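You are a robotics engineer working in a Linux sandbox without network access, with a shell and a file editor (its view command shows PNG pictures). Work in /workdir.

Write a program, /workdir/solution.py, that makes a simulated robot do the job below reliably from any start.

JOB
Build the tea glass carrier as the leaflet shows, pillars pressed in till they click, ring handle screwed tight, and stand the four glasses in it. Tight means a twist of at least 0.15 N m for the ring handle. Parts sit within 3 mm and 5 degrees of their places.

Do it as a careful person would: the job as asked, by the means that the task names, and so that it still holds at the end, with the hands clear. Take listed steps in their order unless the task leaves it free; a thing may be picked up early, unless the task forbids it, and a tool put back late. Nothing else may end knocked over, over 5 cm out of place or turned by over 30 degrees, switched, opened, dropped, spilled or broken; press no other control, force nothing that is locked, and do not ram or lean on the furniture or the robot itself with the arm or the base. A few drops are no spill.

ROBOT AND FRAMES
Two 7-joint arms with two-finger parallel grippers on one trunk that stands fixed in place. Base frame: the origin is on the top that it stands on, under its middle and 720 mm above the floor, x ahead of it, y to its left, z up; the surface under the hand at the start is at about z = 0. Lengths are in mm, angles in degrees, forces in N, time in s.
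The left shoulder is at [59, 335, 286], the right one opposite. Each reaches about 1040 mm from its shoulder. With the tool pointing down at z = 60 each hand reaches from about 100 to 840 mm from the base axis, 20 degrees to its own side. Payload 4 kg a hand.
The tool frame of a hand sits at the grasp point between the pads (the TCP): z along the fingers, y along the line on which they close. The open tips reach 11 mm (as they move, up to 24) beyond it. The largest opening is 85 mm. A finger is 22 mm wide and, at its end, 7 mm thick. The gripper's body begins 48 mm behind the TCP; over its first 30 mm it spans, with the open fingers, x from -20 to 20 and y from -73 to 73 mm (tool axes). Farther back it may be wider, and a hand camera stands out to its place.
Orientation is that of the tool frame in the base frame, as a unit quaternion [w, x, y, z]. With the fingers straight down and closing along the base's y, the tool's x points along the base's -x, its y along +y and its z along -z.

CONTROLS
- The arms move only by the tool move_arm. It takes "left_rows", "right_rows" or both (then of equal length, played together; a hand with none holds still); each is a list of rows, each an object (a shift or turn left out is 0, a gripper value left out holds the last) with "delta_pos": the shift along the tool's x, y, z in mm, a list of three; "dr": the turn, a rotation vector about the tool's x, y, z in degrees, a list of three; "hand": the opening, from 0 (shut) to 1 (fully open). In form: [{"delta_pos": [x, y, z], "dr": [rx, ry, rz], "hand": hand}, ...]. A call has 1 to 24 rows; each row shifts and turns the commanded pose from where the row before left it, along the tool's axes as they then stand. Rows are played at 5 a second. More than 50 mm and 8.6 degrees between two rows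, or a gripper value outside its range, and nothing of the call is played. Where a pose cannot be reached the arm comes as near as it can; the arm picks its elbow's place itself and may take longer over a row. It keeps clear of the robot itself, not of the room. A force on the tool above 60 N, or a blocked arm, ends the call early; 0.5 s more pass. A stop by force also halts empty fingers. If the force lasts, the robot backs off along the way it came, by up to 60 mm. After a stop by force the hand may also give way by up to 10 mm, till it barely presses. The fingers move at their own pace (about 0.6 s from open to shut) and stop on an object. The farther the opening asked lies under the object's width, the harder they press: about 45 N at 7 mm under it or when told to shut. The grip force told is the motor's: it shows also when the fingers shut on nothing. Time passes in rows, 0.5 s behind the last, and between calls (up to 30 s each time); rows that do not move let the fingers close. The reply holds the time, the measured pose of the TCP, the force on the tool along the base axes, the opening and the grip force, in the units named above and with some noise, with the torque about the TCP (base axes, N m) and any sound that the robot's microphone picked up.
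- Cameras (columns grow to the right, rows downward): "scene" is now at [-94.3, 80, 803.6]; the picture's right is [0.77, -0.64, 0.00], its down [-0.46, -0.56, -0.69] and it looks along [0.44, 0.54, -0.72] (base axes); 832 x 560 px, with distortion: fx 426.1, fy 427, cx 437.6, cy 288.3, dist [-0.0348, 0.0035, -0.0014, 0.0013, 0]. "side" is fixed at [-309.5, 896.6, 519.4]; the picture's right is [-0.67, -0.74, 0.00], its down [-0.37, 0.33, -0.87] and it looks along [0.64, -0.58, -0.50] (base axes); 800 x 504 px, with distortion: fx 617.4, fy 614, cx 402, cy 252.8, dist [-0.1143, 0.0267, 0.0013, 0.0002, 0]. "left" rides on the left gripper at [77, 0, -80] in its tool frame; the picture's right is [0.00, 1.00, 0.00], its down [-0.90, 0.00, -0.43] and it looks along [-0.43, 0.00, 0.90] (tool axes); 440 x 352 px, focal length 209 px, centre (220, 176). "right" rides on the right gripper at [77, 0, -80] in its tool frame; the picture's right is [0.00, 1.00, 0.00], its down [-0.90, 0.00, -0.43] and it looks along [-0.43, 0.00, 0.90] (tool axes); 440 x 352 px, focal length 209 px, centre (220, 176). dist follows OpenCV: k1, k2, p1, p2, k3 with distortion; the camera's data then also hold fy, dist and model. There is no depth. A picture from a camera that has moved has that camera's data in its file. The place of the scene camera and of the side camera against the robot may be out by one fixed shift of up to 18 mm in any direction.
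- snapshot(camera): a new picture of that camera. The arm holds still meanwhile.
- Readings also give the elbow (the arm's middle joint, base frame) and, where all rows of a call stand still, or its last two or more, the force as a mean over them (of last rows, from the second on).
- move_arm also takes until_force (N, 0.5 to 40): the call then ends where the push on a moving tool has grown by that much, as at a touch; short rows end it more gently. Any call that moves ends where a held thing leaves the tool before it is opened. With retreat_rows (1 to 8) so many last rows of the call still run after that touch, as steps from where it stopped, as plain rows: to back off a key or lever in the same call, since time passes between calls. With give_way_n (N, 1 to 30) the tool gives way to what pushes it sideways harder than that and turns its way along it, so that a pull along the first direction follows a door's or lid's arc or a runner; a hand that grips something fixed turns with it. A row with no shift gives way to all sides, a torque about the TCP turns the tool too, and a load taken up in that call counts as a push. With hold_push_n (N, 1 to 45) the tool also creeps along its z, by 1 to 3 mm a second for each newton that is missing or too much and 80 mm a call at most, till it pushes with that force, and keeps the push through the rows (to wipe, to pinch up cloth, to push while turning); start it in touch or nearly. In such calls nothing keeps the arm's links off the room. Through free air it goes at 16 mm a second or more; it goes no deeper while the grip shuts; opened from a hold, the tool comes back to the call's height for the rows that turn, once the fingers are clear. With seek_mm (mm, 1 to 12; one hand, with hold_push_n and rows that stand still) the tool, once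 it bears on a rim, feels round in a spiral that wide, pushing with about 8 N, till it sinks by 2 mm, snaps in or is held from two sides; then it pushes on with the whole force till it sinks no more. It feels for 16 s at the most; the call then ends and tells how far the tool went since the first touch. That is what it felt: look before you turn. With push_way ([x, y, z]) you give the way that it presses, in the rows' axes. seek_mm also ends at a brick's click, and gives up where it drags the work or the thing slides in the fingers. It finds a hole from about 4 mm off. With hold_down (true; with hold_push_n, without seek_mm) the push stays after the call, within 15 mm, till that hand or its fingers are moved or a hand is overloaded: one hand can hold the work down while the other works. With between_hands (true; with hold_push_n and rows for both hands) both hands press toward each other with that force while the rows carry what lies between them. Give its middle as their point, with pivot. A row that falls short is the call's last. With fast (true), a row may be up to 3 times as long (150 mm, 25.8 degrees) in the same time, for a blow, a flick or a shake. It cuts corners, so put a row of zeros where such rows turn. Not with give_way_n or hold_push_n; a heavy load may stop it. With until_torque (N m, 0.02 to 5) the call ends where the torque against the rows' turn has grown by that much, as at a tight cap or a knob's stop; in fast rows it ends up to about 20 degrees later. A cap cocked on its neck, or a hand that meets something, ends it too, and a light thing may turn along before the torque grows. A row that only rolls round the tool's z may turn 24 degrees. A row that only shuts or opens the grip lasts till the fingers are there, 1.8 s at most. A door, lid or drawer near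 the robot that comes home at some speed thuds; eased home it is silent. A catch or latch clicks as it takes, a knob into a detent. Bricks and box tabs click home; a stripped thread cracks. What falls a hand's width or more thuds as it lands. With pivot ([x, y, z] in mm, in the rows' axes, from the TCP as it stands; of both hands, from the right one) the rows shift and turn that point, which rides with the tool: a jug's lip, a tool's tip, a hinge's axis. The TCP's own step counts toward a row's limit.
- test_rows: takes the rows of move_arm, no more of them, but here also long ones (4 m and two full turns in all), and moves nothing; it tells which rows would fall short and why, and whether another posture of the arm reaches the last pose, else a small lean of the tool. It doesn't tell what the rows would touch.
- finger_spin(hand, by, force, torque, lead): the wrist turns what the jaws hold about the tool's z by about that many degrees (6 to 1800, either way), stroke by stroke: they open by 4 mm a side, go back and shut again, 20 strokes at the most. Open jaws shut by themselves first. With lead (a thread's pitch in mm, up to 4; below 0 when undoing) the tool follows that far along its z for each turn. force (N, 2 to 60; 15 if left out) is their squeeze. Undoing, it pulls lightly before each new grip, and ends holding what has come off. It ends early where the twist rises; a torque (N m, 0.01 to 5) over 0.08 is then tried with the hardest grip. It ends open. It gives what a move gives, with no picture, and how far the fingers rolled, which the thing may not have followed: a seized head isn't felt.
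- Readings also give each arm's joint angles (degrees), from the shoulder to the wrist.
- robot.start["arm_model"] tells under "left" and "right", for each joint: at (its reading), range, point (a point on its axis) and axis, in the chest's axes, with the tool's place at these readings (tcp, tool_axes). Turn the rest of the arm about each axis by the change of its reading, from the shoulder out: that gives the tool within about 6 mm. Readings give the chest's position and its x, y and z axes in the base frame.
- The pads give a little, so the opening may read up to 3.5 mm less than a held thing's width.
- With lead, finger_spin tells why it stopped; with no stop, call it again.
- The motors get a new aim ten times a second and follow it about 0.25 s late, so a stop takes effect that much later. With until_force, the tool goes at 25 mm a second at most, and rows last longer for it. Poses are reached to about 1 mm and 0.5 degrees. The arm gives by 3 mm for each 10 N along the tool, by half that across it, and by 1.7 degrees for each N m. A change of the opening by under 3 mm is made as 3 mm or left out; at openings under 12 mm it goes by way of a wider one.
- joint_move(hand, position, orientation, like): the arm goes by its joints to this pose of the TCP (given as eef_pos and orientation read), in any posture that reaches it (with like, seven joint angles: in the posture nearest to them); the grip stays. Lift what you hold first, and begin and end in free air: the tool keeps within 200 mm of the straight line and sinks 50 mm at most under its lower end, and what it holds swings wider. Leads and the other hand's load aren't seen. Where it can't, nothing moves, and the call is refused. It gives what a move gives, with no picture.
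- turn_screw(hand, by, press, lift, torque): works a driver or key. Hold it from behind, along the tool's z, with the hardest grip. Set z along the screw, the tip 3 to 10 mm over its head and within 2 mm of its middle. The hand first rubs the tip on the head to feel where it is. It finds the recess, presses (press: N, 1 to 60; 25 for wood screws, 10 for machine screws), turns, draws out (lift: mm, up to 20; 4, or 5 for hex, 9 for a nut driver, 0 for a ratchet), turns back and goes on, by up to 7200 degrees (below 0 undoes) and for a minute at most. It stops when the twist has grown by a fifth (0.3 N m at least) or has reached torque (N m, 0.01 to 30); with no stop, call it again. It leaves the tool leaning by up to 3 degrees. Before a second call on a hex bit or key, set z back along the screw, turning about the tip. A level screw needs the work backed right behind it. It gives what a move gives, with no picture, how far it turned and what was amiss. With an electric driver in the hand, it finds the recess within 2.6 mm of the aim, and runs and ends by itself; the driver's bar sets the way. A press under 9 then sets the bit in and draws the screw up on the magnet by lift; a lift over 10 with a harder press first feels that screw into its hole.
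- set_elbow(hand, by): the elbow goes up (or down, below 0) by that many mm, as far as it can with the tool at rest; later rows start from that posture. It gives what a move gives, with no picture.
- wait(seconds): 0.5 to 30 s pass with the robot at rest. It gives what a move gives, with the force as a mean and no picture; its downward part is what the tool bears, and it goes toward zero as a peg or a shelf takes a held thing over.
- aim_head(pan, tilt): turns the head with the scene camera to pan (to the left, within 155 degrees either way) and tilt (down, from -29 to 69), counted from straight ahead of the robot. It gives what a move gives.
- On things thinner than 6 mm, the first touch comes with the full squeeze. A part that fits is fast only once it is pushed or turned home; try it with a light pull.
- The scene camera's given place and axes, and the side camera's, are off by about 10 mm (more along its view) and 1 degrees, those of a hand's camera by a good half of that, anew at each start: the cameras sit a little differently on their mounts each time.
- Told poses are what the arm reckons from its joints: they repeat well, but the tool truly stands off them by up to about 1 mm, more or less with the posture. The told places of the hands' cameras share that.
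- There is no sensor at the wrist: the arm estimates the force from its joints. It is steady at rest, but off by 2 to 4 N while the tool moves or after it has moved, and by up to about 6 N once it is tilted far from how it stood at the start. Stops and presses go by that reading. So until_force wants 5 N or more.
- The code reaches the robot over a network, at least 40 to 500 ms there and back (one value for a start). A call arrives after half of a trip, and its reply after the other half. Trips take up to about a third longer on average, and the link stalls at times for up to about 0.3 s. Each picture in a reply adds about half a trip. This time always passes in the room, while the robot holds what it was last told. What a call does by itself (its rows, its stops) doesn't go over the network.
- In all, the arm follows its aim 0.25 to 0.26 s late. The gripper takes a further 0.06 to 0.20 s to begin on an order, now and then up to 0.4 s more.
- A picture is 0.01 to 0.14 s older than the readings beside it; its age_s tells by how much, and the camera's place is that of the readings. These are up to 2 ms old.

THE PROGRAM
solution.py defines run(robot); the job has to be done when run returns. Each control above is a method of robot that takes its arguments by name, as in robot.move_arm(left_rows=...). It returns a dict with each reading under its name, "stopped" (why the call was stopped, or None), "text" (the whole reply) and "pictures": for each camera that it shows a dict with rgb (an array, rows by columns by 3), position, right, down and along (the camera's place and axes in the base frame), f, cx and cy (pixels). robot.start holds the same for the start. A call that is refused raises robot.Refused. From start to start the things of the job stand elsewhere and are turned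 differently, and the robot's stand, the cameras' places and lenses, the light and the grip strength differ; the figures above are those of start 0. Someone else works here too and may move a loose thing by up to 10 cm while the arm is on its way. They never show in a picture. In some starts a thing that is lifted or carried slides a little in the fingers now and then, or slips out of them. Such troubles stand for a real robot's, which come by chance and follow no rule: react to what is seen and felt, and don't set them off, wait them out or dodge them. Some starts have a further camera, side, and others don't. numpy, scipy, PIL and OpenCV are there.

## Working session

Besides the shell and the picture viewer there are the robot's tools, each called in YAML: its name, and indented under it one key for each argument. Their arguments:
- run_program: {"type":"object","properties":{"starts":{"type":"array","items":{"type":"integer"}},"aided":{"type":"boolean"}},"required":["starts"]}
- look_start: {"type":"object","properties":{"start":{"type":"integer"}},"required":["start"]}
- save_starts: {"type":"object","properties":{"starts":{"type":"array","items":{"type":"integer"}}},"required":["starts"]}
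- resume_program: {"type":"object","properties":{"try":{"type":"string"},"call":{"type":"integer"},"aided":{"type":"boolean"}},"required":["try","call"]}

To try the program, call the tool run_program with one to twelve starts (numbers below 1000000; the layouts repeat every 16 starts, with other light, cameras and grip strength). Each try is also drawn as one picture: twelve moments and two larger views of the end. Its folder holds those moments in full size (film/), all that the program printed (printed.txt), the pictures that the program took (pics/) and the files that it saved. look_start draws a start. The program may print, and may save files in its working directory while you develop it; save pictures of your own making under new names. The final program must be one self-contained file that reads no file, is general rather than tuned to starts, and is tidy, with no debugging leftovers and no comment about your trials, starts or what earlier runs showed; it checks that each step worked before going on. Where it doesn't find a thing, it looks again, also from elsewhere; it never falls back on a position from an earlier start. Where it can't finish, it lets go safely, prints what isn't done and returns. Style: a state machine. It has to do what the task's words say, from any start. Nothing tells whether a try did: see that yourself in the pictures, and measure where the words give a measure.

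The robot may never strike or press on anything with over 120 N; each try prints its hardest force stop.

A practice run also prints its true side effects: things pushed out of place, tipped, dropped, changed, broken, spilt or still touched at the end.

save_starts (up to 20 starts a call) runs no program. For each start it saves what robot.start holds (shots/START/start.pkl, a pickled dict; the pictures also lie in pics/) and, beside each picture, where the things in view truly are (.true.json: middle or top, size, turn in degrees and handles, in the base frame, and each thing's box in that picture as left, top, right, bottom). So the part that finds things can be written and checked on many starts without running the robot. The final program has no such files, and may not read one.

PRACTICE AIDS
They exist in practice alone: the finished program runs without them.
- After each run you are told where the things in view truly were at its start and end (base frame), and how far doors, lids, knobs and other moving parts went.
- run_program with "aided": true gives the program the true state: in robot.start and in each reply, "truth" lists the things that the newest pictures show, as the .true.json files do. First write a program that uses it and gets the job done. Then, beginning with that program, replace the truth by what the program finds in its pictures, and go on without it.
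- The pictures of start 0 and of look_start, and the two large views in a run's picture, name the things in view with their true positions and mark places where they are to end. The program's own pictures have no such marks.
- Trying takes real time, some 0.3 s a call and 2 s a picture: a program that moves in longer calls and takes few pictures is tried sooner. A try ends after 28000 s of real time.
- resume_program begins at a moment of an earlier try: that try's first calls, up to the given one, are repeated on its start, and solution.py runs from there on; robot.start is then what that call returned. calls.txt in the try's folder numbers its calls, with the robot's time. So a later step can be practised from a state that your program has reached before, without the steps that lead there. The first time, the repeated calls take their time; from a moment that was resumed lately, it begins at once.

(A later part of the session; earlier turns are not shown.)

run_program:
  starts: [471201,582314,693427,704540,815653,926766,137879,248992,359105,460218]

```text
start 471201: the program ran to its end; ended at 956 s after 692 calls; force stops 0; side effects: none; picture: runs/056_start471201/film.png
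truly, at the start (base frame, mm): teal hole plate middle [249.0, 225.0, 22.0], turned -90.0 degrees; red sleeve middle [538.0, 137.0, 25.0], turned -114.0 degrees; tea glass middle [185.0, 398.0, 52.0], turned -70.0 degrees; tea glass middle [299.0, 380.0, 52.0], turned -90.0 degrees; tea glass middle [384.0, 380.0, 52.0], turned -90.0 degrees; tea glass middle [469.0, 380.0, 52.0], turned -90.0 degrees; brass pillar middle [217.0, 107.0, 41.0], turned -90.0 degrees; brass pillar middle [217.0, 52.0, 41.0], turned -90.0 degrees; brass pillar middle [272.0, 107.0, 41.0], turned -90.0 degrees; brass pillar middle [272.0, 52.0, 41.0], turned -90.0 degrees; ring handle middle [514.0, 49.0, 13.0], turned -149.0 degrees; tea cup middle [547.0, 573.0, 116.0], turned -92.0 degrees; tea cup middle [473.0, 581.0, 116.0], turned -97.0 degrees; mug middle [383.0, 575.0, 124.0], turned -128.0 degrees; serving tray middle [450.0, 650.0, 100.0], turned -90.0 degrees; peanut packet middle [550.0, 710.0, 128.0], turned -91.0 degrees
truly, at the end (base frame, mm): teal hole plate middle [431.0, 225.0, 74.0], turned -90.0 degrees; red sleeve middle [431.0, 225.0, 102.0], turned -114.0 degrees; tea glass middle [390.0, 184.0, 72.0], turned 139.0 degrees; tea glass middle [471.0, 184.0, 72.0], turned -120.0 degrees; tea glass middle [391.0, 266.0, 72.0], turned 60.0 degrees; tea glass middle [471.0, 265.0, 72.0], turned -165.0 degrees; brass pillar middle [430.0, 161.0, 49.0], turned -75.0 degrees; brass pillar middle [431.0, 289.0, 49.0], turned -16.0 degrees; brass pillar middle [495.0, 225.0, 49.0], turned -75.0 degrees; brass pillar middle [367.0, 225.0, 49.0], turned -31.0 degrees; ring handle middle [431.0, 225.0, 157.0], turned -112.0 degrees; carrier base middle [431.0, 225.0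, 73.0], turned -90.0 degrees; pale parts board middle [343.0, 225.0, 11.0], turned -90.0 degrees; glass carrier leaflet middle [665.0, 225.0, 133.0], turned -90.0 degrees; tea bag middle [382.0, -325.0, 4.0], turned 24.0 degrees; saucer middle [275.0, -270.0, 9.0], turned -90.0 degrees
The carrier is built and the four glasses stand in it.

start 582314: the program ran to its end; ended at 1195 s after 804 calls; force stops 0; side effects: none; picture: runs/056_start582314/film.png
truly, at the start (base frame, mm): teal hole plate middle [249.0, 225.0, 22.0], turned -90.0 degrees; red sleeve middle [500.0, 86.0, 34.0], turned -162.0 degrees; tea glass middle [125.0, 426.0, 23.0], turned 79.0 degrees; tea glass middle [299.0, 380.0, 52.0], turned -90.0 degrees; tea glass middle [403.0, 367.0, 52.0], turned -70.0 degrees; tea glass middle [480.0, 350.0, 52.0], turned 83.0 degrees; brass pillar middle [217.0, 107.0, 41.0], turned -90.0 degrees; brass pillar middle [217.0, 52.0, 41.0], turned -90.0 degrees; brass pillar middle [272.0, 107.0, 41.0], turned -90.0 degrees; brass pillar middle [272.0, 52.0, 41.0], turned -90.0 degrees; ring handle middle [401.0, 61.0, 18.0], turned 77.0 degrees; tea cup middle [473.0, 581.0, 116.0], turned -97.0 degrees; mug middle [383.0, 575.0, 124.0], turned -128.0 degrees; tea cup middle [547.0, 573.0, 116.0], turned -92.0 degrees; serving tray middle [450.0, 650.0, 100.0], turned -90.0 degrees; peanut packet middle [550.0, 710.0, 128.0], turned -91.0 degrees
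truly, at the end (base frame, mm): teal hole plate middle [433.0, 225.0, 74.0], turned -89.0 degrees; red sleeve middle [433.0, 225.0, 102.0], turned -146.0 degrees; tea glass middle [395.0, 184.0, 72.0], turned 102.0 degrees; tea glass middle [473.0, 265.0, 72.0], turned -56.0 degrees; tea glass middle [392.0, 264.0, 72.0], turned -85.0 degrees; tea glass middle [473.0, 185.0, 72.0], turned 89.0 degrees; brass pillar middle [496.0, 226.0, 49.0], turned -45.0 degrees; brass pillar middle [368.0, 224.0, 49.0], turned -90.0 degrees; brass pillar middle [433.0, 161.0, 49.0], turned -45.0 degrees; brass pillar middle [431.0, 289.0, 49.0], turned 135.0 degrees; ring handle middle [432.0, 225.0, 157.0], turned -122.0 degrees; carrier base middle [432.0, 225.0, 73.0], turned -89.0 degrees; glass carrier leaflet middle [662.0, 220.0, 133.0], turned -90.0 degrees; pale parts board middle [344.0, 225.0, 11.0], turned -90.0 degrees; tea bag middle [382.0, -325.0, 4.0], turned 24.0 degrees; saucer middle [275.0, -270.0, 9.0], turned -90.0 degrees
Setback: the glass is not where it was.
The carrier is built and the four glasses stand in it.

start 693427: the program ran to its end; ended at 1253 s after 901 calls; force stops 0; side effects: none; picture: runs/056_start693427/film.png
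truly, at the start (base frame, mm): teal hole plate middle [249.0, 175.0, 22.0], turned -90.0 degrees; red sleeve middle [537.0, 20.0, 11.0], turned -89.0 degrees; tea glass middle [206.0, 338.0, 52.0], turned -95.0 degrees; tea glass middle [299.0, 330.0, 52.0], turned -90.0 degrees; tea glass middle [429.0, 292.0, 52.0], turned -175.0 degrees; tea glass middle [546.0, 319.0, 43.0], turned 79.0 degrees; brass pillar middle [217.0, 57.0, 41.0], turned -90.0 degrees; brass pillar middle [217.0, 2.0, 41.0], turned -90.0 degrees; brass pillar middle [272.0, 57.0, 41.0], turned -90.0 degrees; brass pillar middle [272.0, 2.0, 41.0], turned -90.0 degrees; ring handle middle [411.0, 0.0, 18.0], turned 146.0 degrees; mug middle [383.0, 525.0, 124.0], turned -128.0 degrees; tea cup middle [473.0, 531.0, 116.0], turned -97.0 degrees; mug middle [314.0, 532.0, 124.0], turned -114.0 degrees; tea cup middle [547.0, 523.0, 116.0], turned -92.0 degrees; serving tray middle [450.0, 600.0, 100.0], turned -90.0 degrees
truly, at the end (base frame, mm): teal hole plate middle [430.0, 172.0, 74.0], turned -89.0 degrees; red sleeve middle [430.0, 172.0, 102.0], turned 78.0 degrees; tea glass middle [472.0, 132.0, 72.0], turned -124.0 degrees; tea glass middle [470.0, 213.0, 72.0], turned -105.0 degrees; tea glass middle [390.0, 211.0, 72.0], turned -129.0 degrees; tea glass middle [391.0, 133.0, 72.0], turned -89.0 degrees; brass pillar middle [367.0, 172.0, 49.0], turned -74.0 degrees; brass pillar middle [430.0, 237.0, 49.0], turned -44.0 degrees; brass pillar middle [495.0, 173.0, 49.0], turned -89.0 degrees; brass pillar middle [432.0, 109.0, 49.0], turned -44.0 degrees; ring handle middle [431.0, 173.0, 157.0], turned -132.0 degrees; carrier base middle [431.0, 173.0, 73.0], turned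 -89.0 degrees; pale parts board middle [343.0, 174.0, 11.0], turned -90.0 degrees; milk jug middle [480.0, -250.0, 50.0], turned 60.0 degrees; saucer middle [275.0, -320.0, 9.0], turned -90.0 degrees; glass carrier leaflet middle [662.0, 173.0, 133.0], turned -90.0 degrees
Setback: the sleeve does not go in.
Setback: the sleeve does not go in.
Setback: the sleeve does not go in.
The carrier is built and the four glasses stand in it.

start 704540: the program ran to its end; ended at 805 s after 665 calls; force stops 0; side effects: none; picture: runs/056_start704540/film.png
truly, at the start (base frame, mm): teal hole plate middle [249.0, 225.0, 22.0], turned -90.0 degrees; red sleeve middle [494.0, 94.0, 34.0], turned -4.0 degrees; tea glass middle [211.0, 393.0, 52.0], turned 101.0 degrees; tea glass middle [312.0, 362.0, 52.0], turned -84.0 degrees; tea glass middle [396.0, 403.0, 52.0], turned 17.0 degrees; tea glass middle [497.0, 344.0, 52.0], turned -170.0 degrees; brass pillar middle [217.0, 107.0, 41.0], turned -90.0 degrees; brass pillar middle [217.0, 52.0, 41.0], turned -90.0 degrees; brass pillar middle [272.0, 107.0, 41.0], turned -90.0 degrees; brass pillar middle [272.0, 52.0, 41.0], turned -90.0 degrees; ring handle middle [397.0, 91.0, 18.0], turned 149.0 degrees; tea cup middle [473.0, 581.0, 116.0], turned -97.0 degrees; mug middle [383.0, 575.0, 124.0], turned -128.0 degrees; tea cup middle [547.0, 573.0, 116.0], turned -92.0 degrees; mug middle [314.0, 582.0, 124.0], turned -114.0 degrees; serving tray middle [450.0, 650.0, 100.0], turned -90.0 degrees
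truly, at the end (base frame, mm): teal hole plate middle [432.0, 225.0, 74.0], turned -87.0 degrees; red sleeve middle [433.0, 225.0, 102.0], turned 13.0 degrees; tea glass middle [394.0, 183.0, 72.0], turned -43.0 degrees; tea glass middle [475.0, 187.0, 72.0], turned -82.0 degrees; tea glass middle [470.0, 266.0, 72.0], turned -56.0 degrees; tea glass middle [389.0, 263.0, 72.0], turned 178.0 degrees; brass pillar middle [434.0, 161.0, 49.0], turned -33.0 degrees; brass pillar middle [368.0, 222.0, 49.0], turned -87.0 degrees; brass pillar middle [496.0, 227.0, 49.0], turned -56.0 degrees; brass pillar middle [429.0, 289.0, 49.0], turned -80.0 degrees; ring handle middle [432.0, 225.0, 157.0], turned -113.0 degrees; carrier base middle [432.0, 225.0, 73.0], turned -87.0 degrees; glass carrier leaflet middle [665.0, 225.0, 133.0], turned -90.0 degrees; pale parts board middle [344.0, 224.0, 11.0], turned -90.0 degrees; tea bag middle [382.0, -325.0, 4.0], turned 24.0 degrees; saucer middle [275.0, -270.0, 9.0], turned -90.0 degrees
The carrier is built and the four glasses stand in it.

start 815653: the program ran to its end; ended at 853 s after 617 calls; force stops 0; side effects: none; picture: runs/056_start815653/film.png
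truly, at the start (base frame, mm): teal hole plate middle [249.0, 225.0, 22.0], turned -90.0 degrees; red sleeve middle [487.0, 12.0, 34.0], turned 78.0 degrees; tea glass middle [198.0, 396.0, 52.0], turned 85.0 degrees; tea glass middle [306.0, 350.0, 52.0], turned -122.0 degrees; tea glass middle [384.0, 380.0, 52.0], turned -90.0 degrees; tea glass middle [494.0, 387.0, 52.0], turned 28.0 degrees; brass pillar middle [217.0, 107.0, 41.0], turned -90.0 degrees; brass pillar middle [217.0, 52.0, 41.0], turned -90.0 degrees; brass pillar middle [272.0, 107.0, 41.0], turned -90.0 degrees; brass pillar middle [272.0, 52.0, 41.0], turned -90.0 degrees; ring handle middle [366.0, 70.0, 18.0], turned -46.0 degrees; mug middle [383.0, 575.0, 124.0], turned -128.0 degrees; tea cup middle [473.0, 581.0, 116.0], turned -97.0 degrees; mug middle [314.0, 582.0, 124.0], turned -114.0 degrees; tea cup middle [547.0, 573.0, 116.0], turned -92.0 degrees; serving tray middle [450.0, 650.0, 100.0], turned -90.0 degrees
truly, at the end (base frame, mm): teal hole plate middle [434.0, 223.0, 74.0], turned -89.0 degrees; red sleeve middle [434.0, 223.0, 102.0], turned 98.0 degrees; tea glass middle [394.0, 182.0, 72.0], turned -65.0 degrees; tea glass middle [473.0, 264.0, 72.0], turned -136.0 degrees; tea glass middle [394.0, 263.0, 72.0], turned -44.0 degrees; tea glass middle [475.0, 184.0, 72.0], turned -1.0 degrees; brass pillar middle [497.0, 224.0, 49.0], turned -59.0 degrees; brass pillar middle [432.0, 287.0, 49.0], turned -14.0 degrees; brass pillar middle [369.0, 222.0, 49.0], turned -89.0 degrees; brass pillar middle [434.0, 159.0, 49.0], turned -44.0 degrees; ring handle middle [433.0, 223.0, 157.0], turned -121.0 degrees; carrier base middle [433.0, 223.0, 73.0], turned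 -89.0 degrees; glass carrier leaflet middle [665.0, 225.0, 133.0], turned -90.0 degrees; pale parts board middle [344.0, 224.0, 11.0], turned -90.0 degrees; tea bag middle [382.0, -325.0, 4.0], turned 24.0 degrees; saucer middle [275.0, -270.0, 9.0], turned -90.0 degrees
The carrier is built and the four glasses stand in it.

start 926766: the program ran to its end; ended at 889 s after 708 calls; force stops 0; side effects: none; picture: runs/056_start926766/film.png
truly, at the start (base frame, mm): teal hole plate middle [249.0, 225.0, 22.0], turned -90.0 degrees; red sleeve middle [481.0, 23.0, 34.0], turned 160.0 degrees; tea glass middle [208.0, 344.0, 52.0], turned 3.0 degrees; tea glass middle [299.0, 380.0, 52.0], turned -90.0 degrees; tea glass middle [392.0, 359.0, 52.0], turned -61.0 degrees; tea glass middle [548.0, 378.0, 43.0], turned -100.0 degrees; brass pillar middle [217.0, 107.0, 41.0], turned -90.0 degrees; brass pillar middle [217.0, 52.0, 41.0], turned -90.0 degrees; brass pillar middle [272.0, 107.0, 41.0], turned -90.0 degrees; brass pillar middle [272.0, 52.0, 41.0], turned -90.0 degrees; ring handle middle [526.0, 59.0, 13.0], turned -76.0 degrees; mug middle [383.0, 575.0, 124.0], turned -128.0 degrees; tea cup middle [473.0, 581.0, 116.0], turned -97.0 degrees; mug middle [314.0, 582.0, 124.0], turned -114.0 degrees; serving tray middle [450.0, 650.0, 100.0], turned -90.0 degrees; mixture packet middle [483.0, 720.0, 108.0], turned 178.0 degrees
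truly, at the end (base frame, mm): teal hole plate middle [433.0, 224.0, 74.0], turned -90.0 degrees; red sleeve middle [433.0, 224.0, 102.0], turned 173.0 degrees; tea glass middle [472.0, 265.0, 72.0], turned 4.0 degrees; tea glass middle [393.0, 264.0, 72.0], turned -74.0 degrees; tea glass middle [393.0, 184.0, 72.0], turned -110.0 degrees; tea glass middle [473.0, 185.0, 72.0], turned -179.0 degrees; brass pillar middle [368.0, 224.0, 49.0], turned -90.0 degrees; brass pillar middle [432.0, 288.0, 49.0], turned -25.0 degrees; brass pillar middle [433.0, 160.0, 49.0], turned -59.0 degrees; brass pillar middle [496.0, 225.0, 49.0], turned -90.0 degrees; ring handle middle [432.0, 224.0, 157.0], turned -107.0 degrees; carrier base middle [432.0, 224.0, 73.0], turned -90.0 degrees; glass carrier leaflet middle [665.0, 225.0, 133.0], turned -90.0 degrees; pale parts board middle [344.0, 225.0, 11.0], turned -90.0 degrees; tea bag middle [382.0, -325.0, 4.0], turned 24.0 degrees; saucer middle [275.0, -270.0, 9.0], turned -90.0 degrees
The carrier is built and the four glasses stand in it.

start 137879: the program ran to its end; ended at 961 s after 683 calls; force stops 0; side effects: none; picture: runs/056_start137879/film.png
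truly, at the start (base frame, mm): teal hole plate middle [249.0, 225.0, 22.0], turned -90.0 degrees; red sleeve middle [506.0, 19.0, 34.0], turned -61.0 degrees; tea glass middle [190.0, 387.0, 52.0], turned 59.0 degrees; tea glass middle [273.0, 371.0, 52.0], turned 107.0 degrees; tea glass middle [384.0, 380.0, 52.0], turned -90.0 degrees; tea glass middle [469.0, 380.0, 52.0], turned -90.0 degrees; brass pillar middle [217.0, 107.0, 41.0], turned -90.0 degrees; brass pillar middle [217.0, 52.0, 41.0], turned -90.0 degrees; brass pillar middle [272.0, 107.0, 41.0], turned -90.0 degrees; brass pillar middle [272.0, 52.0, 41.0], turned -90.0 degrees; ring handle middle [393.0, 16.0, 16.0], turned 25.0 degrees; mug middle [383.0, 575.0, 124.0], turned -128.0 degrees; tea cup middle [473.0, 581.0, 116.0], turned -97.0 degrees; mug middle [314.0, 582.0, 124.0], turned -114.0 degrees; tea cup middle [547.0, 573.0, 116.0], turned -92.0 degrees; serving tray middle [450.0, 650.0, 100.0], turned -90.0 degrees
truly, at the end (base frame, mm): teal hole plate middle [429.0, 226.0, 74.0], turned -90.0 degrees; red sleeve middle [429.0, 226.0, 102.0], turned -46.0 degrees; tea glass middle [389.0, 185.0, 72.0], turned -90.0 degrees; tea glass middle [469.0, 184.0, 72.0], turned 77.0 degrees; tea glass middle [389.0, 265.0, 72.0], turned -105.0 degrees; tea glass middle [468.0, 266.0, 72.0], turned -59.0 degrees; brass pillar middle [429.0, 289.0, 49.0], turned -15.0 degrees; brass pillar middle [429.0, 161.0, 49.0], turned -60.0 degrees; brass pillar middle [365.0, 225.0, 49.0], turned -44.0 degrees; brass pillar middle [493.0, 225.0, 49.0], turned -74.0 degrees; ring handle middle [429.0, 225.0, 157.0], turned -107.0 degrees; carrier base middle [429.0, 225.0, 73.0], turned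 -90.0 degrees; glass carrier leaflet middle [655.0, 216.0, 133.0], turned -90.0 degrees; pale parts board middle [343.0, 225.0, 11.0], turned -90.0 degrees; tea bag middle [382.0, -325.0, 4.0], turned 24.0 degrees; saucer middle [275.0, -270.0, 9.0], turned -90.0 degrees
The carrier is built and the four glasses stand in it.

start 248992: the program ran to its end; ended at 1024 s after 781 calls; force stops 0; side effects: none; picture: runs/056_start248992/film.png
truly, at the start (base frame, mm): teal hole plate middle [249.0, 425.0, 22.0], turned -90.0 degrees; red sleeve middle [504.0, 252.0, 34.0], turned 98.0 degrees; tea glass middle [107.0, 595.0, 23.0], turned 92.0 degrees; tea glass middle [309.0, 605.0, 52.0], turned 90.0 degrees; tea glass middle [384.0, 580.0, 52.0], turned -90.0 degrees; tea glass middle [551.0, 562.0, 44.0], turned -165.0 degrees; brass pillar middle [217.0, 307.0, 41.0], turned -90.0 degrees; brass pillar middle [217.0, 252.0, 41.0], turned -90.0 degrees; brass pillar middle [272.0, 307.0, 41.0], turned -90.0 degrees; brass pillar middle [272.0, 252.0, 41.0], turned -90.0 degrees; ring handle middle [397.0, 287.0, 18.0], turned -47.0 degrees; mug middle [383.0, 775.0, 124.0], turned -128.0 degrees; tea cup middle [473.0, 781.0, 116.0], turned -97.0 degrees; mug middle [314.0, 782.0, 124.0], turned -114.0 degrees; milk jug middle [480.0, 0.0, 50.0], turned 60.0 degrees; tea cup middle [547.0, 773.0, 116.0], turned -92.0 degrees
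truly, at the end (base frame, mm): teal hole plate middle [433.0, 426.0, 74.0], turned -89.0 degrees; red sleeve middle [433.0, 426.0, 102.0], turned 129.0 degrees; tea glass middle [472.0, 466.0, 72.0], turned -72.0 degrees; tea glass middle [473.0, 386.0, 72.0], turned 46.0 degrees; tea glass middle [391.0, 464.0, 72.0], turned -109.0 degrees; tea glass middle [394.0, 385.0, 72.0], turned 83.0 degrees; brass pillar middle [497.0, 427.0, 49.0], turned -59.0 degrees; brass pillar middle [431.0, 490.0, 49.0], turned -29.0 degrees; brass pillar middle [369.0, 424.0, 49.0], turned 1.0 degrees; brass pillar middle [434.0, 362.0, 49.0], turned -61.0 degrees; ring handle middle [433.0, 426.0, 157.0], turned -89.0 degrees; carrier base middle [433.0, 426.0, 73.0], turned -89.0 degrees; mug middle [383.0, 775.0, 124.0], turned -128.0 degrees; glass carrier leaflet middle [665.0, 425.0, 133.0], turned -90.0 degrees; tea cup middle [473.0, 781.0, 116.0], turned -97.0 degrees; tea cup middle [547.0, 773.0, 116.0], turned -92.0 degrees
Setback: the move was stopped (stopped in row 4 (left hand): the held thing left the tool; the commanded pose is now the measured one).
The carrier is built and the four glasses stand in it.

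start 359105: the program ran to its end; ended at 1028 s after 751 calls; force stops 0; side effects: none; picture: runs/056_start359105/film.png
truly, at the start (base frame, mm): teal hole plate middle [249.0, 225.0, 22.0], turned -90.0 degrees; red sleeve middle [538.0, 137.0, 25.0], turned -114.0 degrees; tea glass middle [185.0, 398.0, 52.0], turned -70.0 degrees; tea glass middle [299.0, 380.0, 52.0], turned -90.0 degrees; tea glass middle [384.0, 380.0, 52.0], turned -90.0 degrees; tea glass middle [469.0, 380.0, 52.0], turned -90.0 degrees; brass pillar middle [217.0, 107.0, 41.0], turned -90.0 degrees; brass pillar middle [217.0, 52.0, 41.0], turned -90.0 degrees; brass pillar middle [272.0, 107.0, 41.0], turned -90.0 degrees; brass pillar middle [272.0, 52.0, 41.0], turned -90.0 degrees; ring handle middle [514.0, 49.0, 13.0], turned -149.0 degrees; mug middle [383.0, 575.0, 124.0], turned -128.0 degrees; tea cup middle [473.0, 581.0, 116.0], turned -97.0 degrees; mug middle [314.0, 582.0, 124.0], turned -114.0 degrees; tea cup middle [547.0, 573.0, 116.0], turned -92.0 degrees; serving tray middle [450.0, 650.0, 100.0], turned -90.0 degrees
truly, at the end (base frame, mm): teal hole plate middle [431.0, 226.0, 74.0], turned -89.0 degrees; red sleeve middle [431.0, 226.0, 102.0], turned -113.0 degrees; tea glass middle [469.0, 266.0, 72.0], turned -69.0 degrees; tea glass middle [472.0, 186.0, 72.0], turned -105.0 degrees; tea glass middle [388.0, 265.0, 72.0], turned -105.0 degrees; tea glass middle [391.0, 185.0, 72.0], turned 91.0 degrees; brass pillar middle [429.0, 289.0, 49.0], turned -14.0 degrees; brass pillar middle [366.0, 224.0, 49.0], turned -89.0 degrees; brass pillar middle [431.0, 161.0, 49.0], turned -59.0 degrees; brass pillar middle [494.0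, 226.0, 49.0], turned -89.0 degrees; ring handle middle [430.0, 225.0, 157.0], turned -121.0 degrees; carrier base middle [430.0, 225.0, 73.0], turned -89.0 degrees; pale parts board middle [343.0, 225.0, 11.0], turned -90.0 degrees; tea bag middle [382.0, -325.0, 4.0], turned 24.0 degrees; saucer middle [275.0, -270.0, 9.0], turned -90.0 degrees; glass carrier leaflet middle [665.0, 225.0, 133.0], turned -90.0 degrees
Setback: the glass is not where it was.
The carrier is built and the four glasses stand in it.

start 460218: the program ran to its end; ended at 1121 s after 782 calls; force stops 0; side effects: none; picture: runs/056_start460218/film.png
truly, at the start (base frame, mm): teal hole plate middle [249.0, 225.0, 22.0], turned -90.0 degrees; red sleeve middle [500.0, 86.0, 34.0], turned -162.0 degrees; tea glass middle [125.0, 426.0, 23.0], turned 79.0 degrees; tea glass middle [299.0, 380.0, 52.0], turned -90.0 degrees; tea glass middle [403.0, 367.0, 52.0], turned -70.0 degrees; tea glass middle [480.0, 350.0, 52.0], turned 83.0 degrees; brass pillar middle [217.0, 107.0, 41.0], turned -90.0 degrees; brass pillar middle [217.0, 52.0, 41.0], turned -90.0 degrees; brass pillar middle [272.0, 107.0, 41.0], turned -90.0 degrees; brass pillar middle [272.0, 52.0, 41.0], turned -90.0 degrees; ring handle middle [401.0, 61.0, 18.0], turned 77.0 degrees; mug middle [383.0, 575.0, 124.0], turned -128.0 degrees; mug middle [314.0, 582.0, 124.0], turned -114.0 degrees; tea cup middle [473.0, 581.0, 116.0], turned -97.0 degrees; tea cup middle [547.0, 573.0, 116.0], turned -92.0 degrees; serving tray middle [450.0, 650.0, 100.0], turned -90.0 degrees
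truly, at the end (base frame, mm): teal hole plate middle [427.0, 224.0, 74.0], turned -89.0 degrees; red sleeve middle [427.0, 224.0, 102.0], turned -146.0 degrees; tea glass middle [467.0, 186.0, 72.0], turned 47.0 degrees; tea glass middle [389.0, 182.0, 72.0], turned -133.0 degrees; tea glass middle [387.0, 264.0, 72.0], turned -83.0 degrees; tea glass middle [467.0, 265.0, 72.0], turned 7.0 degrees; brass pillar middle [364.0, 223.0, 49.0], turned -73.0 degrees; brass pillar middle [426.0, 289.0, 49.0], turned 122.0 degrees; brass pillar middle [429.0, 161.0, 49.0], turned -43.0 degrees; brass pillar middle [492.0, 226.0, 49.0], turned -88.0 degrees; ring handle middle [428.0, 225.0, 157.0], turned -129.0 degrees; carrier base middle [428.0, 225.0, 73.0], turned -88.0 degrees; pale parts board middle [343.0, 225.0, 11.0], turned -90.0 degrees; glass carrier leaflet middle [662.0, 220.0, 133.0], turned -90.0 degrees; tea bag middle [382.0, -325.0, 4.0], turned 24.0 degrees; saucer middle [275.0, -270.0, 9.0], turned -90.0 degrees
Setback: the move was stopped (stopped in row 5 (left hand): the held thing left the tool; the commanded pose is now the measured one).
The carrier is built and the four glasses stand in it.
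```

```bash
cd /workdir && cat meas.py | head -50; echo ----; ls runs/056_start693427 runs/056_start693427/film; echo; cat runs/056_start693427/printed.txt; echo; for s in 248992 460218 582314 359105; do echo == $s; cat runs/056_start$s/printed.txt; grep -n "left the tool" runs/056_start$s/calls.txt | head; done; grep -n "does not go in" solution.py
```

```text
import pickle,numpy as np,cv2
from scipy.spatial.transform import Rotation as Rot
from scipy.optimize import least_squares
np.set_printoptions(precision=2,suppress=True,linewidth=200)
def load(f): return list(pickle.load(open(f,'rb'))['pictures'].values())[0]
names=['002_start12/'+n for n in 'top base base2 plate pillars pillars2 ring glass leaf'.split()]+['004_start12/h60']
V=[load('runs/'+n+'.pkl') for n in names]
def cam(v,m):
    R=np.c_[v['right'],v['down'],v['along']];R=Rot.from_matrix(R).as_matrix()
    return R@Rot.from_rotvec(m[3:6],degrees=True).as_matrix(), v['position']+R@m[:3]
def proj(v,m,P):
    R,p=cam(v,m);c=(P-p)@R
    return c[:,:2]/c[:,2:]*v['f']*(1+m[6]/100)+[v['cx']-.5,v['cy']-.5]
th=np.linspace(0,2*np.pi,32,endpoint=False);C=np.c_[np.cos(th),np.sin(th),0*th]
def model(v,x):
    m=x[:7];bx,by,byaw,bz,pit,rd,hp,rh,px,py,pyaw,pz,ppit,pr,php,prh,prc=x[7:]
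    out=[];R=Rot.from_euler('z',byaw,degrees=True).as_matrix()
    for a,b in [(1,1),(1,-1),(-1,1),(-1,-1)]: out.append((R@[a*pit,b*pit,0]+[bx,by,bz]+rd*C,'cork'))
    for a,b in [(1,0),(0,-1),(-1,0),(0,1)]: out.append((R@[a*hp,b*hp,0]+[bx,by,bz]+rh*C,'hole'))
    R=Rot.from_euler('z',pyaw,degrees=True).as_matrix()
    for a,b in [(1,1),(1,-1),(-1,1),(-1,-1)]:
        P=R@[a*ppit,b*ppit,0]+[px,py,pz]+pr*C
        P[:,2]-=6*(((P-v['position'])*C).sum(1)>0)
        out.append((P,'teal'))
    for a,b in [(1,0),(0,-1),(-1,0),(0,1),(0,0)]: out.append((R@[a*php,b*php,0]+[px,py,pz]+(prh if a or b else prc)*C,'thole'))
    return out
x=np.r_[np.zeros(7),429,225,0,27,40,22,64,4,249,225,0,25,40,25,64,4,4.5]
def search(v,x,L):
    f=cv2.GaussianBlur(v['rgb'].astype(np.float32),(0,0),.6)
    I={'cork':f[...,1],'hole':-f.sum(2)/3,'teal':f[...,0]-f[...,2],'thole':-f[...,1]}
    U=[];N=[];W=[]
    for P,k in model(v,x):
        u=proj(v,x[:7],P);t=np.roll(u,-1,0)-np.roll(u,1,0);n=np.c_[t[:,1],-t[:,0]];n/=np.linalg.norm(n,axis=1)[:,None]
        n*=np.sign(((u-u.mean(0))*n).sum(1))[:,None]
        s=np.arange(-L-1,L+1.01,.25);g=(u[:,None]+s[None,:,None]*n[:,None]).astype(np.float32)
        pr=cv2.remap(I[k],g[...,0],g[...,1],cv2.INTER_CUBIC);d=pr[:,:-4]-pr[:,4:];j=d.argmax(1)
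        ok=(d.max(1)>8)&(j>0)&(j<d.shape[1]-1)&(u[:,0]>5)&(u[:,0]<435)&(u[:,1]>5)&(u[:,1]<205)
        if L>3 and k in('hole','thole'): ok[:]=False
        U.append(u+n*s[j+2][:,None]);N.append(n);W.append(ok)
    return np.vstack(U),np.vstack(N),np.hstack(W)
for L in [9,7,5,3,2,2,2]:
    M=[search(v,x,L) for v in V];x0=x.copy()
    def res(x):
        r=[]
        for v,(U,N,W) in zip(V,M):
            u=proj(v,x[:7],np.vstack([P for P,k in model(v,x)]));r.append(((u-U)*N).sum(1)[W])
        return np.r_[np.hstack(r),(x-x0)*(.3 if L>3 else .01),x[6]*FW]
    FW=100 if L>2 else .01
    s=least_squares(res,x,loss='cauchy',f_scale=.3 if L<4 else 1);x=s.x
    print(L,len(s.fun),np.median(abs(s.fun)),x[:7],x[7:15],x[15:])
----
runs/056_start693427:
calls.txt
film
film.png
pics
printed.txt
solution.py

runs/056_start693427/film:
00_0s.png
01_37s.png
02_69s.png
03_157s.png
04_218s.png
05_303s.png
06_420s.png
07_575s.png
08_750s.png
09_927s.png
10_1084s.png
11_1253s.png

Setback: the sleeve does not go in.
Setback: the sleeve does not go in.
Setback: the sleeve does not go in.
The carrier is built and the four glasses stand in it.

== 248992
Setback: the move was stopped (stopped in row 4 (left hand): the held thing left the tool; the commanded pose is now the measured one).
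The carrier is built and the four glasses stand in it.
== 460218
Setback: the move was stopped (stopped in row 5 (left hand): the held thing left the tool; the commanded pose is now the measured one).
The carrier is built and the four glasses stand in it.
== 582314
Setback: the glass is not where it was.
The carrier is built and the four glasses stand in it.
== 359105
Setback: the glass is not where it was.
The carrier is built and the four glasses stand in it.
1741:        raise Setback(f"the {shape.name} does not go in")
```

View /workdir/runs/056_start693427/film.png

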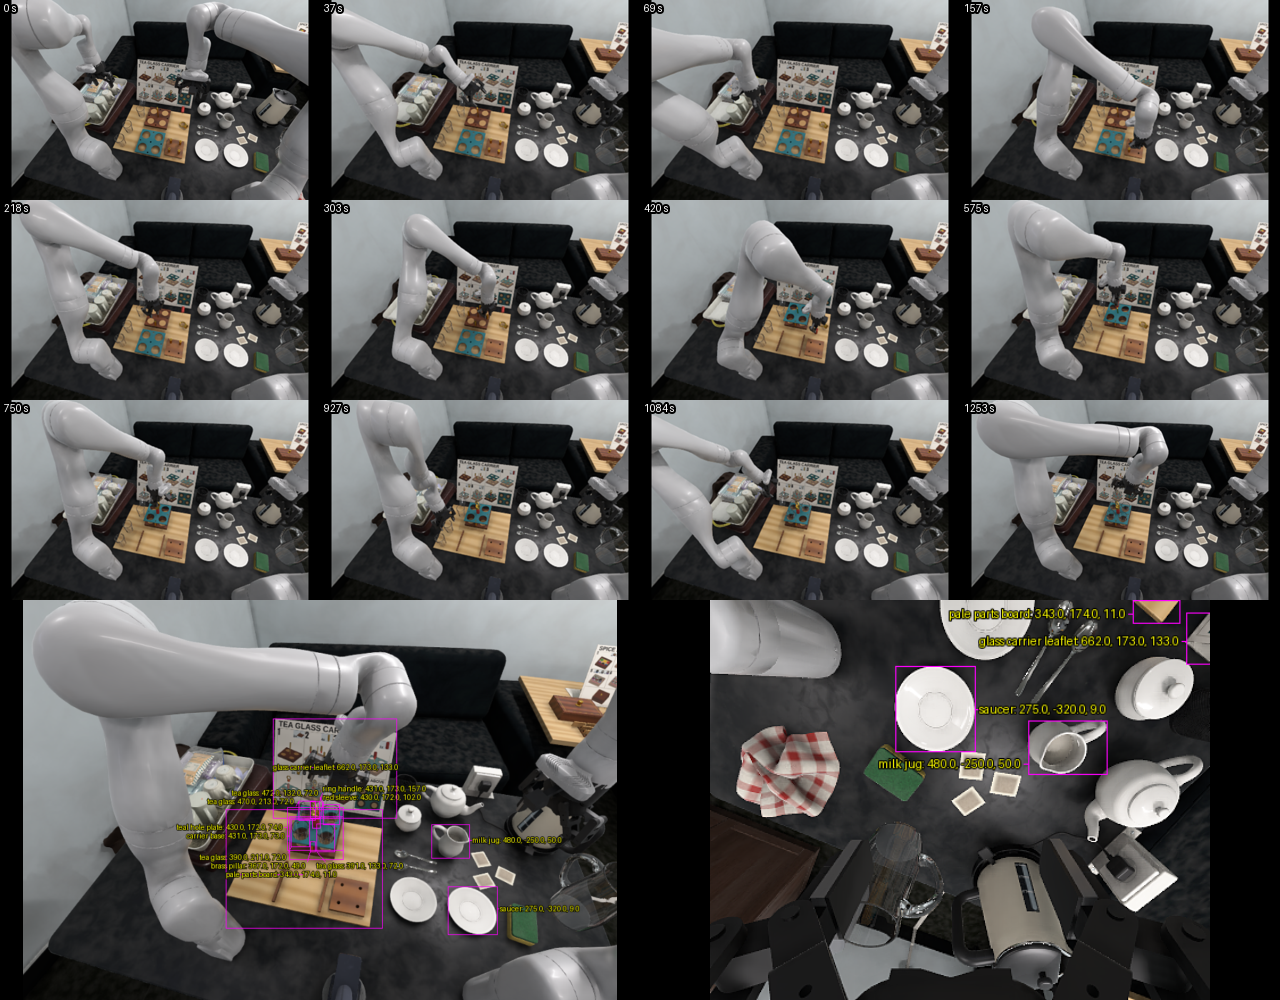

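```bash
cd /workdir && sed -n 1660,1860p solution.py
```

```text
                for down in downs[:1 + (angle_between(*downs) > 15)] for start in range(-8, 17, 4)]
        swung = fit(0.12, (0.3, 0.2, 0.3, 0.2, 5, 0.2), far)
        moved = fit(0.35, (3, 0.3, 4, 0.3, 4, 0.3), far)
        best = max(firm, *slid, swung, moved, key=lambda rated: rated[0])
        held.pose = best[1]
        if best is not firm:
            self.firm_hold = held.pose
        return np.linalg.norm(held.points - before, axis=1).max()

    def let_go(self, opening=None):
        self.arm.release(self.grasp.release if opening is None else opening)
        self.held, self.scene.taken = None, []

    def withdraw(self):
        """Lifts the open hand straight out from among the things."""
        self.arm.rise(self.arm.aim.p[2] + 20, step=10)
        self.arm.rise(self.arm.aim.p[2] + 55, step=20)

    def lower(self, tool, force=7):
        """Goes down to this pose or to the first touch, and returns how far short of it the hand is."""
        self.arm.move(tool.raised(-2.5), step=4, until_force=force)
        return self.arm.pose.p[2] - tool.p[2]

    def ease_in(self, tool, slack):
        """Lowers to this pose, with a light push wherever the part catches; returns whether it got there."""
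        arm, clicks = self.arm, self.arm.clicks
        while (short := self.lower(tool)) > slack and arm.clicks == clicks:
            arm.push(11, [{}] * 4)
            before, short = short, arm.pose.p[2] - tool.p[2]
            if short < slack or short > before - 2:
                break
        return short < slack or arm.clicks > clicks

    def set_down(self, pose):
        """Puts the held thing down at this pose.

        An early touch marks the spot as taken. If it comes at the next spot too, it is the hold that is
        not as thought, and the thing is let go where it touches.
        """
        shape, scene = self.held.shape, self.scene
        self.travel(tool_for(pose, self.held.pose).raised(22))
        for _ in range(3):
            moved = self.refit_held(self.camera.look())
            self.arm.move(tool_for(pose, self.held.pose).raised(16))
            if moved < 2:
                break
        if self.lower(tool_for(pose, self.held.pose).raised(-3)) > 12 and not scene.taken:
            scene.taken = [pose(shape.skin)]
            raise Setback(f"the {shape.name} met something on its way down")
        self.let_go()
        self.withdraw()

    def insert(self, seat):
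        """Lines the held part up over its seat, by sight, and lowers it in."""
        shape, arm, scene = self.held.shape, self.arm, self.scene
        entry, slack = ENTRY[shape]

        def tool(height):
            return tool_for(scene.base * seat, self.held.pose).raised(height)

        self.travel(tool(entry + (20 if shape is GLASS else 45)))
        views = []
        for _ in range(5):
            view, beyond = self.look()
            views.append(beyond)
            moved = self.refit_held(view)
            if not scene.refit_base(views):
                raise Setback("the carrier is not where it was")
            if self.space().room(tool(0), self.grasp.release) < 1:
                raise Setback(f"the {shape.name} has slid too far in the fingers")
            arm.move(tool(entry + 8), step=12)
            if len(views) > 1 and moved < 1.2:
                break
        for aside in np.outer((0, 2.5, -2.5), unit(tool(0).R[:, 0] * [1, 1, 0])):
            arm.settle(tool(entry + 4).shifted(aside), 0.3)
            if self.ease_in(tool(0).shifted(aside), slack):
                if shape is GLASS:      # its hole leaves it some play, so it is set down a second time, finely
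                    arm.settle(tool(0).at_height(arm.pose.p[2] + 4), 0.3)
                    self.lower(tool(0))
                return
            arm.move(arm.aim.at_height(max(arm.aim.p[2], tool(entry + 4).p[2]) + 6), step=6)
        raise Setback(f"the {shape.name} does not go in")

    def press(self, depths, since):
        """Pushes down in stages until there has been a click since the given count; returns whether so."""
        arm = self.arm
        for depth in depths:
            if arm.clicks == since:
                arm.move(arm.aim.raised(-depth), step=1.5, until_force=32)
        return arm.clicks > since

    def twist(self, angle, push):
        """Turns what the fingers hold to the right while pushing down; returns whether it has come tight.

        It is tight when the twist stops the stroke, and a further small turn either reads well above
        the strokes that ran freely or pries the fingers apart.
        """
        arm, count = self.arm, int(np.clip(np.ceil(angle / 10), 1, Arm.ROWS_PER_CALL - 3))
        width = arm.opening
        reply = arm.push(push, [{}] * 3 + [{"dr": [0, 0, angle / count]}] * count, until_torque=TIGHT + 0.05)
        if not reply["stopped"]:
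            self.free_twists.append(arm.read("moment")[2])
            return False
        arm.push(push, [{}, {}, {"dr": [0, 0, 7]}, {}, {}])
        return arm.read("moment")[2] - np.median(self.free_twists or TIGHT) > TIGHT or arm.opening > width + 0.7


# ---------------------------------------------------------------------------------------------
# The job, as a state machine: each state is a method that returns the next one
# ---------------------------------------------------------------------------------------------

LOOKOUTS = [(420, 290, 400), (420, 140, 400), (380, 450, 400), (330, 250, 440)]
SURVEY = [(110, -130), (-90, -130), (-150, 150), (-20, 150), (130, 150)]        # in the board's frame
WIDER_SURVEY = [(150, 0), (20, -190), (-200, -100), (-220, 60), (-220, 220), (-60, 240), (120, 230), (0, 0)]
SETBACKS_PER_STEP, SETBACKS_IN_ALL = 9, 30
TOLERANCE, WELL_CENTRED = 3.0, 1.5


class Job:
    def __init__(self, robot):
        self.robot = robot
        self.arm = Arm(robot, "left")
        self.camera = Camera(self.arm)
        self.scene = self.hand = None
        self.views = []                 # pictures that still show the scene as it is
        self.target = None              # the thing being worked on
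        self.kind = None
        self.setbacks = self.all_setbacks = self.strokes = self.nudges = 0

    def run(self):
        state = self.make_room
        while state:
            try:
                state = state()
            except (Setback, ValueError, self.robot.Refused) as trouble:       # ValueError: a fit with nothing to go on
                print(f"Setback: {trouble}.")
                self.setbacks += 1
                self.all_setbacks += 1
                spent = self.setbacks > SETBACKS_PER_STEP or self.all_setbacks > SETBACKS_IN_ALL
                state = None if state == self.finish else self.finish if spent else self.recover
        self.report()

    def steps_left(self):
        left = list(STEPS)
        for thing in self.scene.mounted if self.scene else ():
            left.remove(thing.shape)
        return left

    def report(self):
        left = [shape.name for shape in self.steps_left()]
        if left:
            print("Not done: " + ", ".join(f"{left.count(name)} x {name}" for name in dict.fromkeys(left)) + ".")
        elif any(norm(off_seat(glass)) > TOLERANCE for glass in self.scene.glasses):
            print("Not done: the carrier is built and filled, but a glass stands off the middle of its seat.")
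        else:
            print("The carrier is built and the four glasses stand in it.")

    # ----- finding things

    def make_room(self):
        other = Arm(self.robot, "right")
        other.rise(330)
        other.move(Pose([330, -330, 360], tool_orientation(-60)))
        return self.find_board

    def overview(self):
        arm = self.arm
        place = self.scene.board([80, 30, 390]) if self.scene else np.array(LOOKOUTS[self.setbacks % len(LOOKOUTS)])
        if arm.flipped:
            arm.unwind(place)
        arm.rise(300, step=40)
        arm.move(Pose(place, tool_orientation(180)), opening=MAX_OPENING)
        arm.raise_elbow()
        return self.camera.look()

    def find_board(self):
        """Finds the base, sets the camera up on it, and then finds the board and the leaflet."""
        arm, camera = self.arm, Camera(self.arm)
        self.camera = camera
        view = self.overview()
        score, base = spot(view, BASE, BOARD_HEIGHT + BASE_HEIGHT)
        if score < 0.4:
            raise Setback("the base is not in sight")
        self.views = [view]
        bearing = heading(base.p - arm.shoulder)
        for roll, lean in ((-120, 0), (-40, 0), (0, 20), (0, -20), (40, 0), (120, 0)):
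            R = tool_orientation(bearing - 180 - roll, spin(bearing)[:2, :2] @ [0, -lean])
            arm.move(Pose(base.p - 175 * R[:, 2], R))
            self.views.append(camera.look())
        base = calibrate(camera, self.views, base)
        if base.support < 0.5:
            raise Setback("the pictures of the base do not agree")
        camera.slack = 3
        camera.balance(self.views, base.pose)
        board = fit_pose([view], BOARD, spot(view, BOARD, BOARD_HEIGHT)[1], LEVEL, (8, 5, 3, 2))
        if board.support < 0.3 or not within(board.pose.inverse()(base.pose.p), BOARD_HALF):
            raise Setback("the board is not in sight")
        self.scene = Scene(board.pose, leaflet_foot(view, board.pose), base.pose)
        self.hand = Hand(arm, camera, self.scene)
        return self.survey
```

```bash
cd /workdir && head -3 runs/056_start693427/calls.txt | cut -c1-300; awk 'NR>=290 && NR<=520' runs/056_start693427/calls.txt | cut -c1-170 | grep -v snapshot | head -170; ls runs/056_start693427/pics | wc -l; cat off.py | head -40
```

```text
1 2.7 s move_arm
2 3.8 s move_arm
3 7.4 s move_arm
290 397.1 s move_arm
291 400.2 s move_arm
292 403.2 s move_arm
294 404.8 s move_arm
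295 406.9 s move_arm
296 408.1 s move_arm
297 409.4 s move_arm
298 411.0 s move_arm
299 411.3 s test_rows
300 412.4 s move_arm
301 415.0 s move_arm
303 415.9 s test_rows
304 417.7 s move_arm
306 419.9 s move_arm
308 421.4 s move_arm
309 422.6 s move_arm
310 423.7 s move_arm
311 425.6 s move_arm
312 426.8 s move_arm
313 427.9 s move_arm
314 429.1 s move_arm
315 430.4 s move_arm
316 432.0 s move_arm
317 432.3 s test_rows
318 434.4 s move_arm
319 437.0 s move_arm
321 439.2 s move_arm
323 440.9 s move_arm
324 442.0 s move_arm
325 443.1 s move_arm
326 444.3 s move_arm
327 445.7 s move_arm
328 447.3 s move_arm
329 448.6 s move_arm
330 449.8 s move_arm
331 450.9 s move_arm
332 452.1 s move_arm
333 453.5 s move_arm
334 455.1 s move_arm
335 456.4 s move_arm
336 457.5 s move_arm
337 458.7 s move_arm
338 459.9 s move_arm
339 461.3 s move_arm
340 462.9 s move_arm
341 464.2 s move_arm
342 465.8 s move_arm
343 467.5 s move_arm
345 468.2 s test_rows
346 468.5 s test_rows
347 470.1 s move_arm
349 472.3 s move_arm
351 473.9 s move_arm
352 475.1 s move_arm
353 476.2 s move_arm
354 477.4 s move_arm
355 479.4 s move_arm
356 480.9 s move_arm
357 482.7 s move_arm
358 483.8 s move_arm
359 485.0 s move_arm
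360 486.1 s move_arm
361 487.6 s move_arm
362 489.1 s move_arm
363 490.5 s move_arm
364 491.6 s move_arm
365 492.8 s move_arm
366 493.9 s move_arm
367 495.4 s move_arm
368 496.9 s move_arm
369 498.3 s move_arm
370 499.9 s move_arm
371 501.6 s move_arm
373 502.4 s test_rows
374 502.6 s test_rows
375 505.0 s move_arm
377 507.2 s move_arm
379 508.8 s move_arm
380 510.0 s move_arm
381 511.1 s move_arm
382 512.3 s move_arm
383 514.4 s move_arm
384 516.0 s move_arm
385 517.7 s move_arm
386 518.9 s move_arm
387 520.0 s move_arm
388 521.1 s move_arm
389 522.6 s move_arm
390 524.1 s move_arm
391 525.5 s move_arm
392 526.7 s move_arm
393 527.8 s move_arm
394 529.0 s move_arm
395 530.4 s move_arm
396 532.0 s move_arm
397 533.4 s move_arm
398 534.9 s move_arm
399 536.6 s move_arm
401 537.5 s test_rows
402 539.8 s move_arm
403 542.0 s move_arm
405 543.6 s move_arm
406 545.7 s move_arm
407 546.9 s move_arm
408 548.3 s move_arm
409 549.8 s move_arm
410 550.1 s test_rows
411 552.1 s move_arm
413 553.0 s test_rows
414 555.4 s move_arm
416 557.6 s move_arm
418 559.1 s move_arm
419 560.3 s move_arm
420 561.4 s move_arm
421 563.4 s move_arm
422 564.5 s move_arm
423 565.9 s move_arm
424 567.4 s move_arm
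425 567.7 s test_rows
426 570.0 s move_arm
427 572.3 s move_arm
429 574.5 s move_arm
431 576.1 s move_arm
432 577.3 s move_arm
433 578.4 s move_arm
434 579.6 s move_arm
435 581.6 s move_arm
436 583.2 s move_arm
437 585.9 s move_arm
438 587.2 s move_arm
439 588.6 s move_arm
440 590.1 s move_arm
441 590.5 s test_rows
442 592.6 s move_arm
444 593.3 s test_rows
445 594.4 s move_arm
446 598.0 s move_arm
448 598.6 s test_rows
449 602.1 s move_arm
451 602.8 s test_rows
452 605.3 s move_arm
454 606.0 s test_rows
455 608.4 s move_arm
457 609.0 s test_rows
458 611.4 s move_arm
460 612.7 s test_rows
461 613.9 s move_arm
462 616.2 s move_arm
464 618.4 s move_arm
466 620.7 s move_arm
467 621.9 s move_arm
468 623.0 s move_arm
469 624.4 s move_arm
470 625.9 s move_arm
471 626.3 s test_rows
472 627.7 s move_arm
473 630.7 s move_arm
475 632.2 s move_arm
476 634.2 s move_arm
477 635.3 s move_arm
478 636.7 s move_arm
479 638.2 s move_arm
480 638.5 s test_rows
481 639.6 s move_arm
482 641.0 s move_arm
484 641.8 s test_rows
485 644.4 s move_arm
487 645.0 s test_rows
488 646.2 s move_arm
489 648.5 s move_arm
312
import pickle,glob,numpy as np,cv2
from lib import *
np.set_printoptions(precision=2,suppress=True,linewidth=200)
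def load(run,corr='last',slack=3):
    ds=[pickle.load(open(f,'rb')) for f in sorted(glob.glob(f'runs/{run}/view*.pkl'))]
    cam=Camera(None);cam.slack=slack
    if corr=='last': cam.correction=Pose(*ds[-1]['corr'])
    cam.gain=ds[-1].get('gain',np.array([1.18,1.08,1.03],np.float32))
    V=[]
    for i,d in enumerate(ds):
        v=View(cam,d['pic'],Pose(*d['tool']),d['opening']);v.truth=d['truth'];v.raw=d['pic']['rgb'];v.n=i;v.t=d['t'];V.append(v)
    return cam,V
def truths(V,name):
    return list({tuple(t['centre']):t for v in V for t in (v.truth or []) if t['name']==name}.values())
def sheet(ims,cols,out='v/a.png',sc=1):
    ims=[cv2.resize(i if i.ndim==3 else np.dstack([i]*3),None,fx=sc,fy=sc,interpolation=cv2.INTER_CUBIC if sc>=1 else cv2.INTER_AREA) for i in ims]
    H=max(i.shape[0] for i in ims);W=max(i.shape[1] for i in ims);rows=(len(ims)+cols-1)//cols
    M=np.zeros((rows*H,cols*W,3),np.uint8)
    for k,i in enumerate(ims): M[k//cols*H:k//cols*H+i.shape[0],k%cols*W:k%cols*W+i.shape[1]]=np.clip(i,0,255)
    cv2.imwrite(out,M[...,::-1])
def label(v,im=None):
    im=(v.raw if im is None else im).copy();cv2.putText(im,str(v.n),(4,16),0,.55,(255,255,0),1);return im
def draw(im,px,col=(255,0,255),sc=1):
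    for u in np.reshape(px,(-1,2)):
        q=np.round((u+.5)*sc-.5).astype(int)
        if 0<=q[0]<im.shape[1] and 0<=q[1]<im.shape[0]: im[q[1],q[0]]=col
def overlay(v,shape,pose,sc=3,im=None,col=(255,0,255)):
    if im is None: im=cv2.resize(v.raw,None,fx=sc,fy=sc,interpolation=cv2.INTER_CUBIC)
    pts,px,n=seen_outline(v,shape,pose);ok=sample(v.free(),px)>.99
    for u,o in zip(px,ok): cv2.circle(im,tuple(np.round((u+.5)*sc-.5).astype(int)),1,col if o else (0,128,255),-1)
    return im
```

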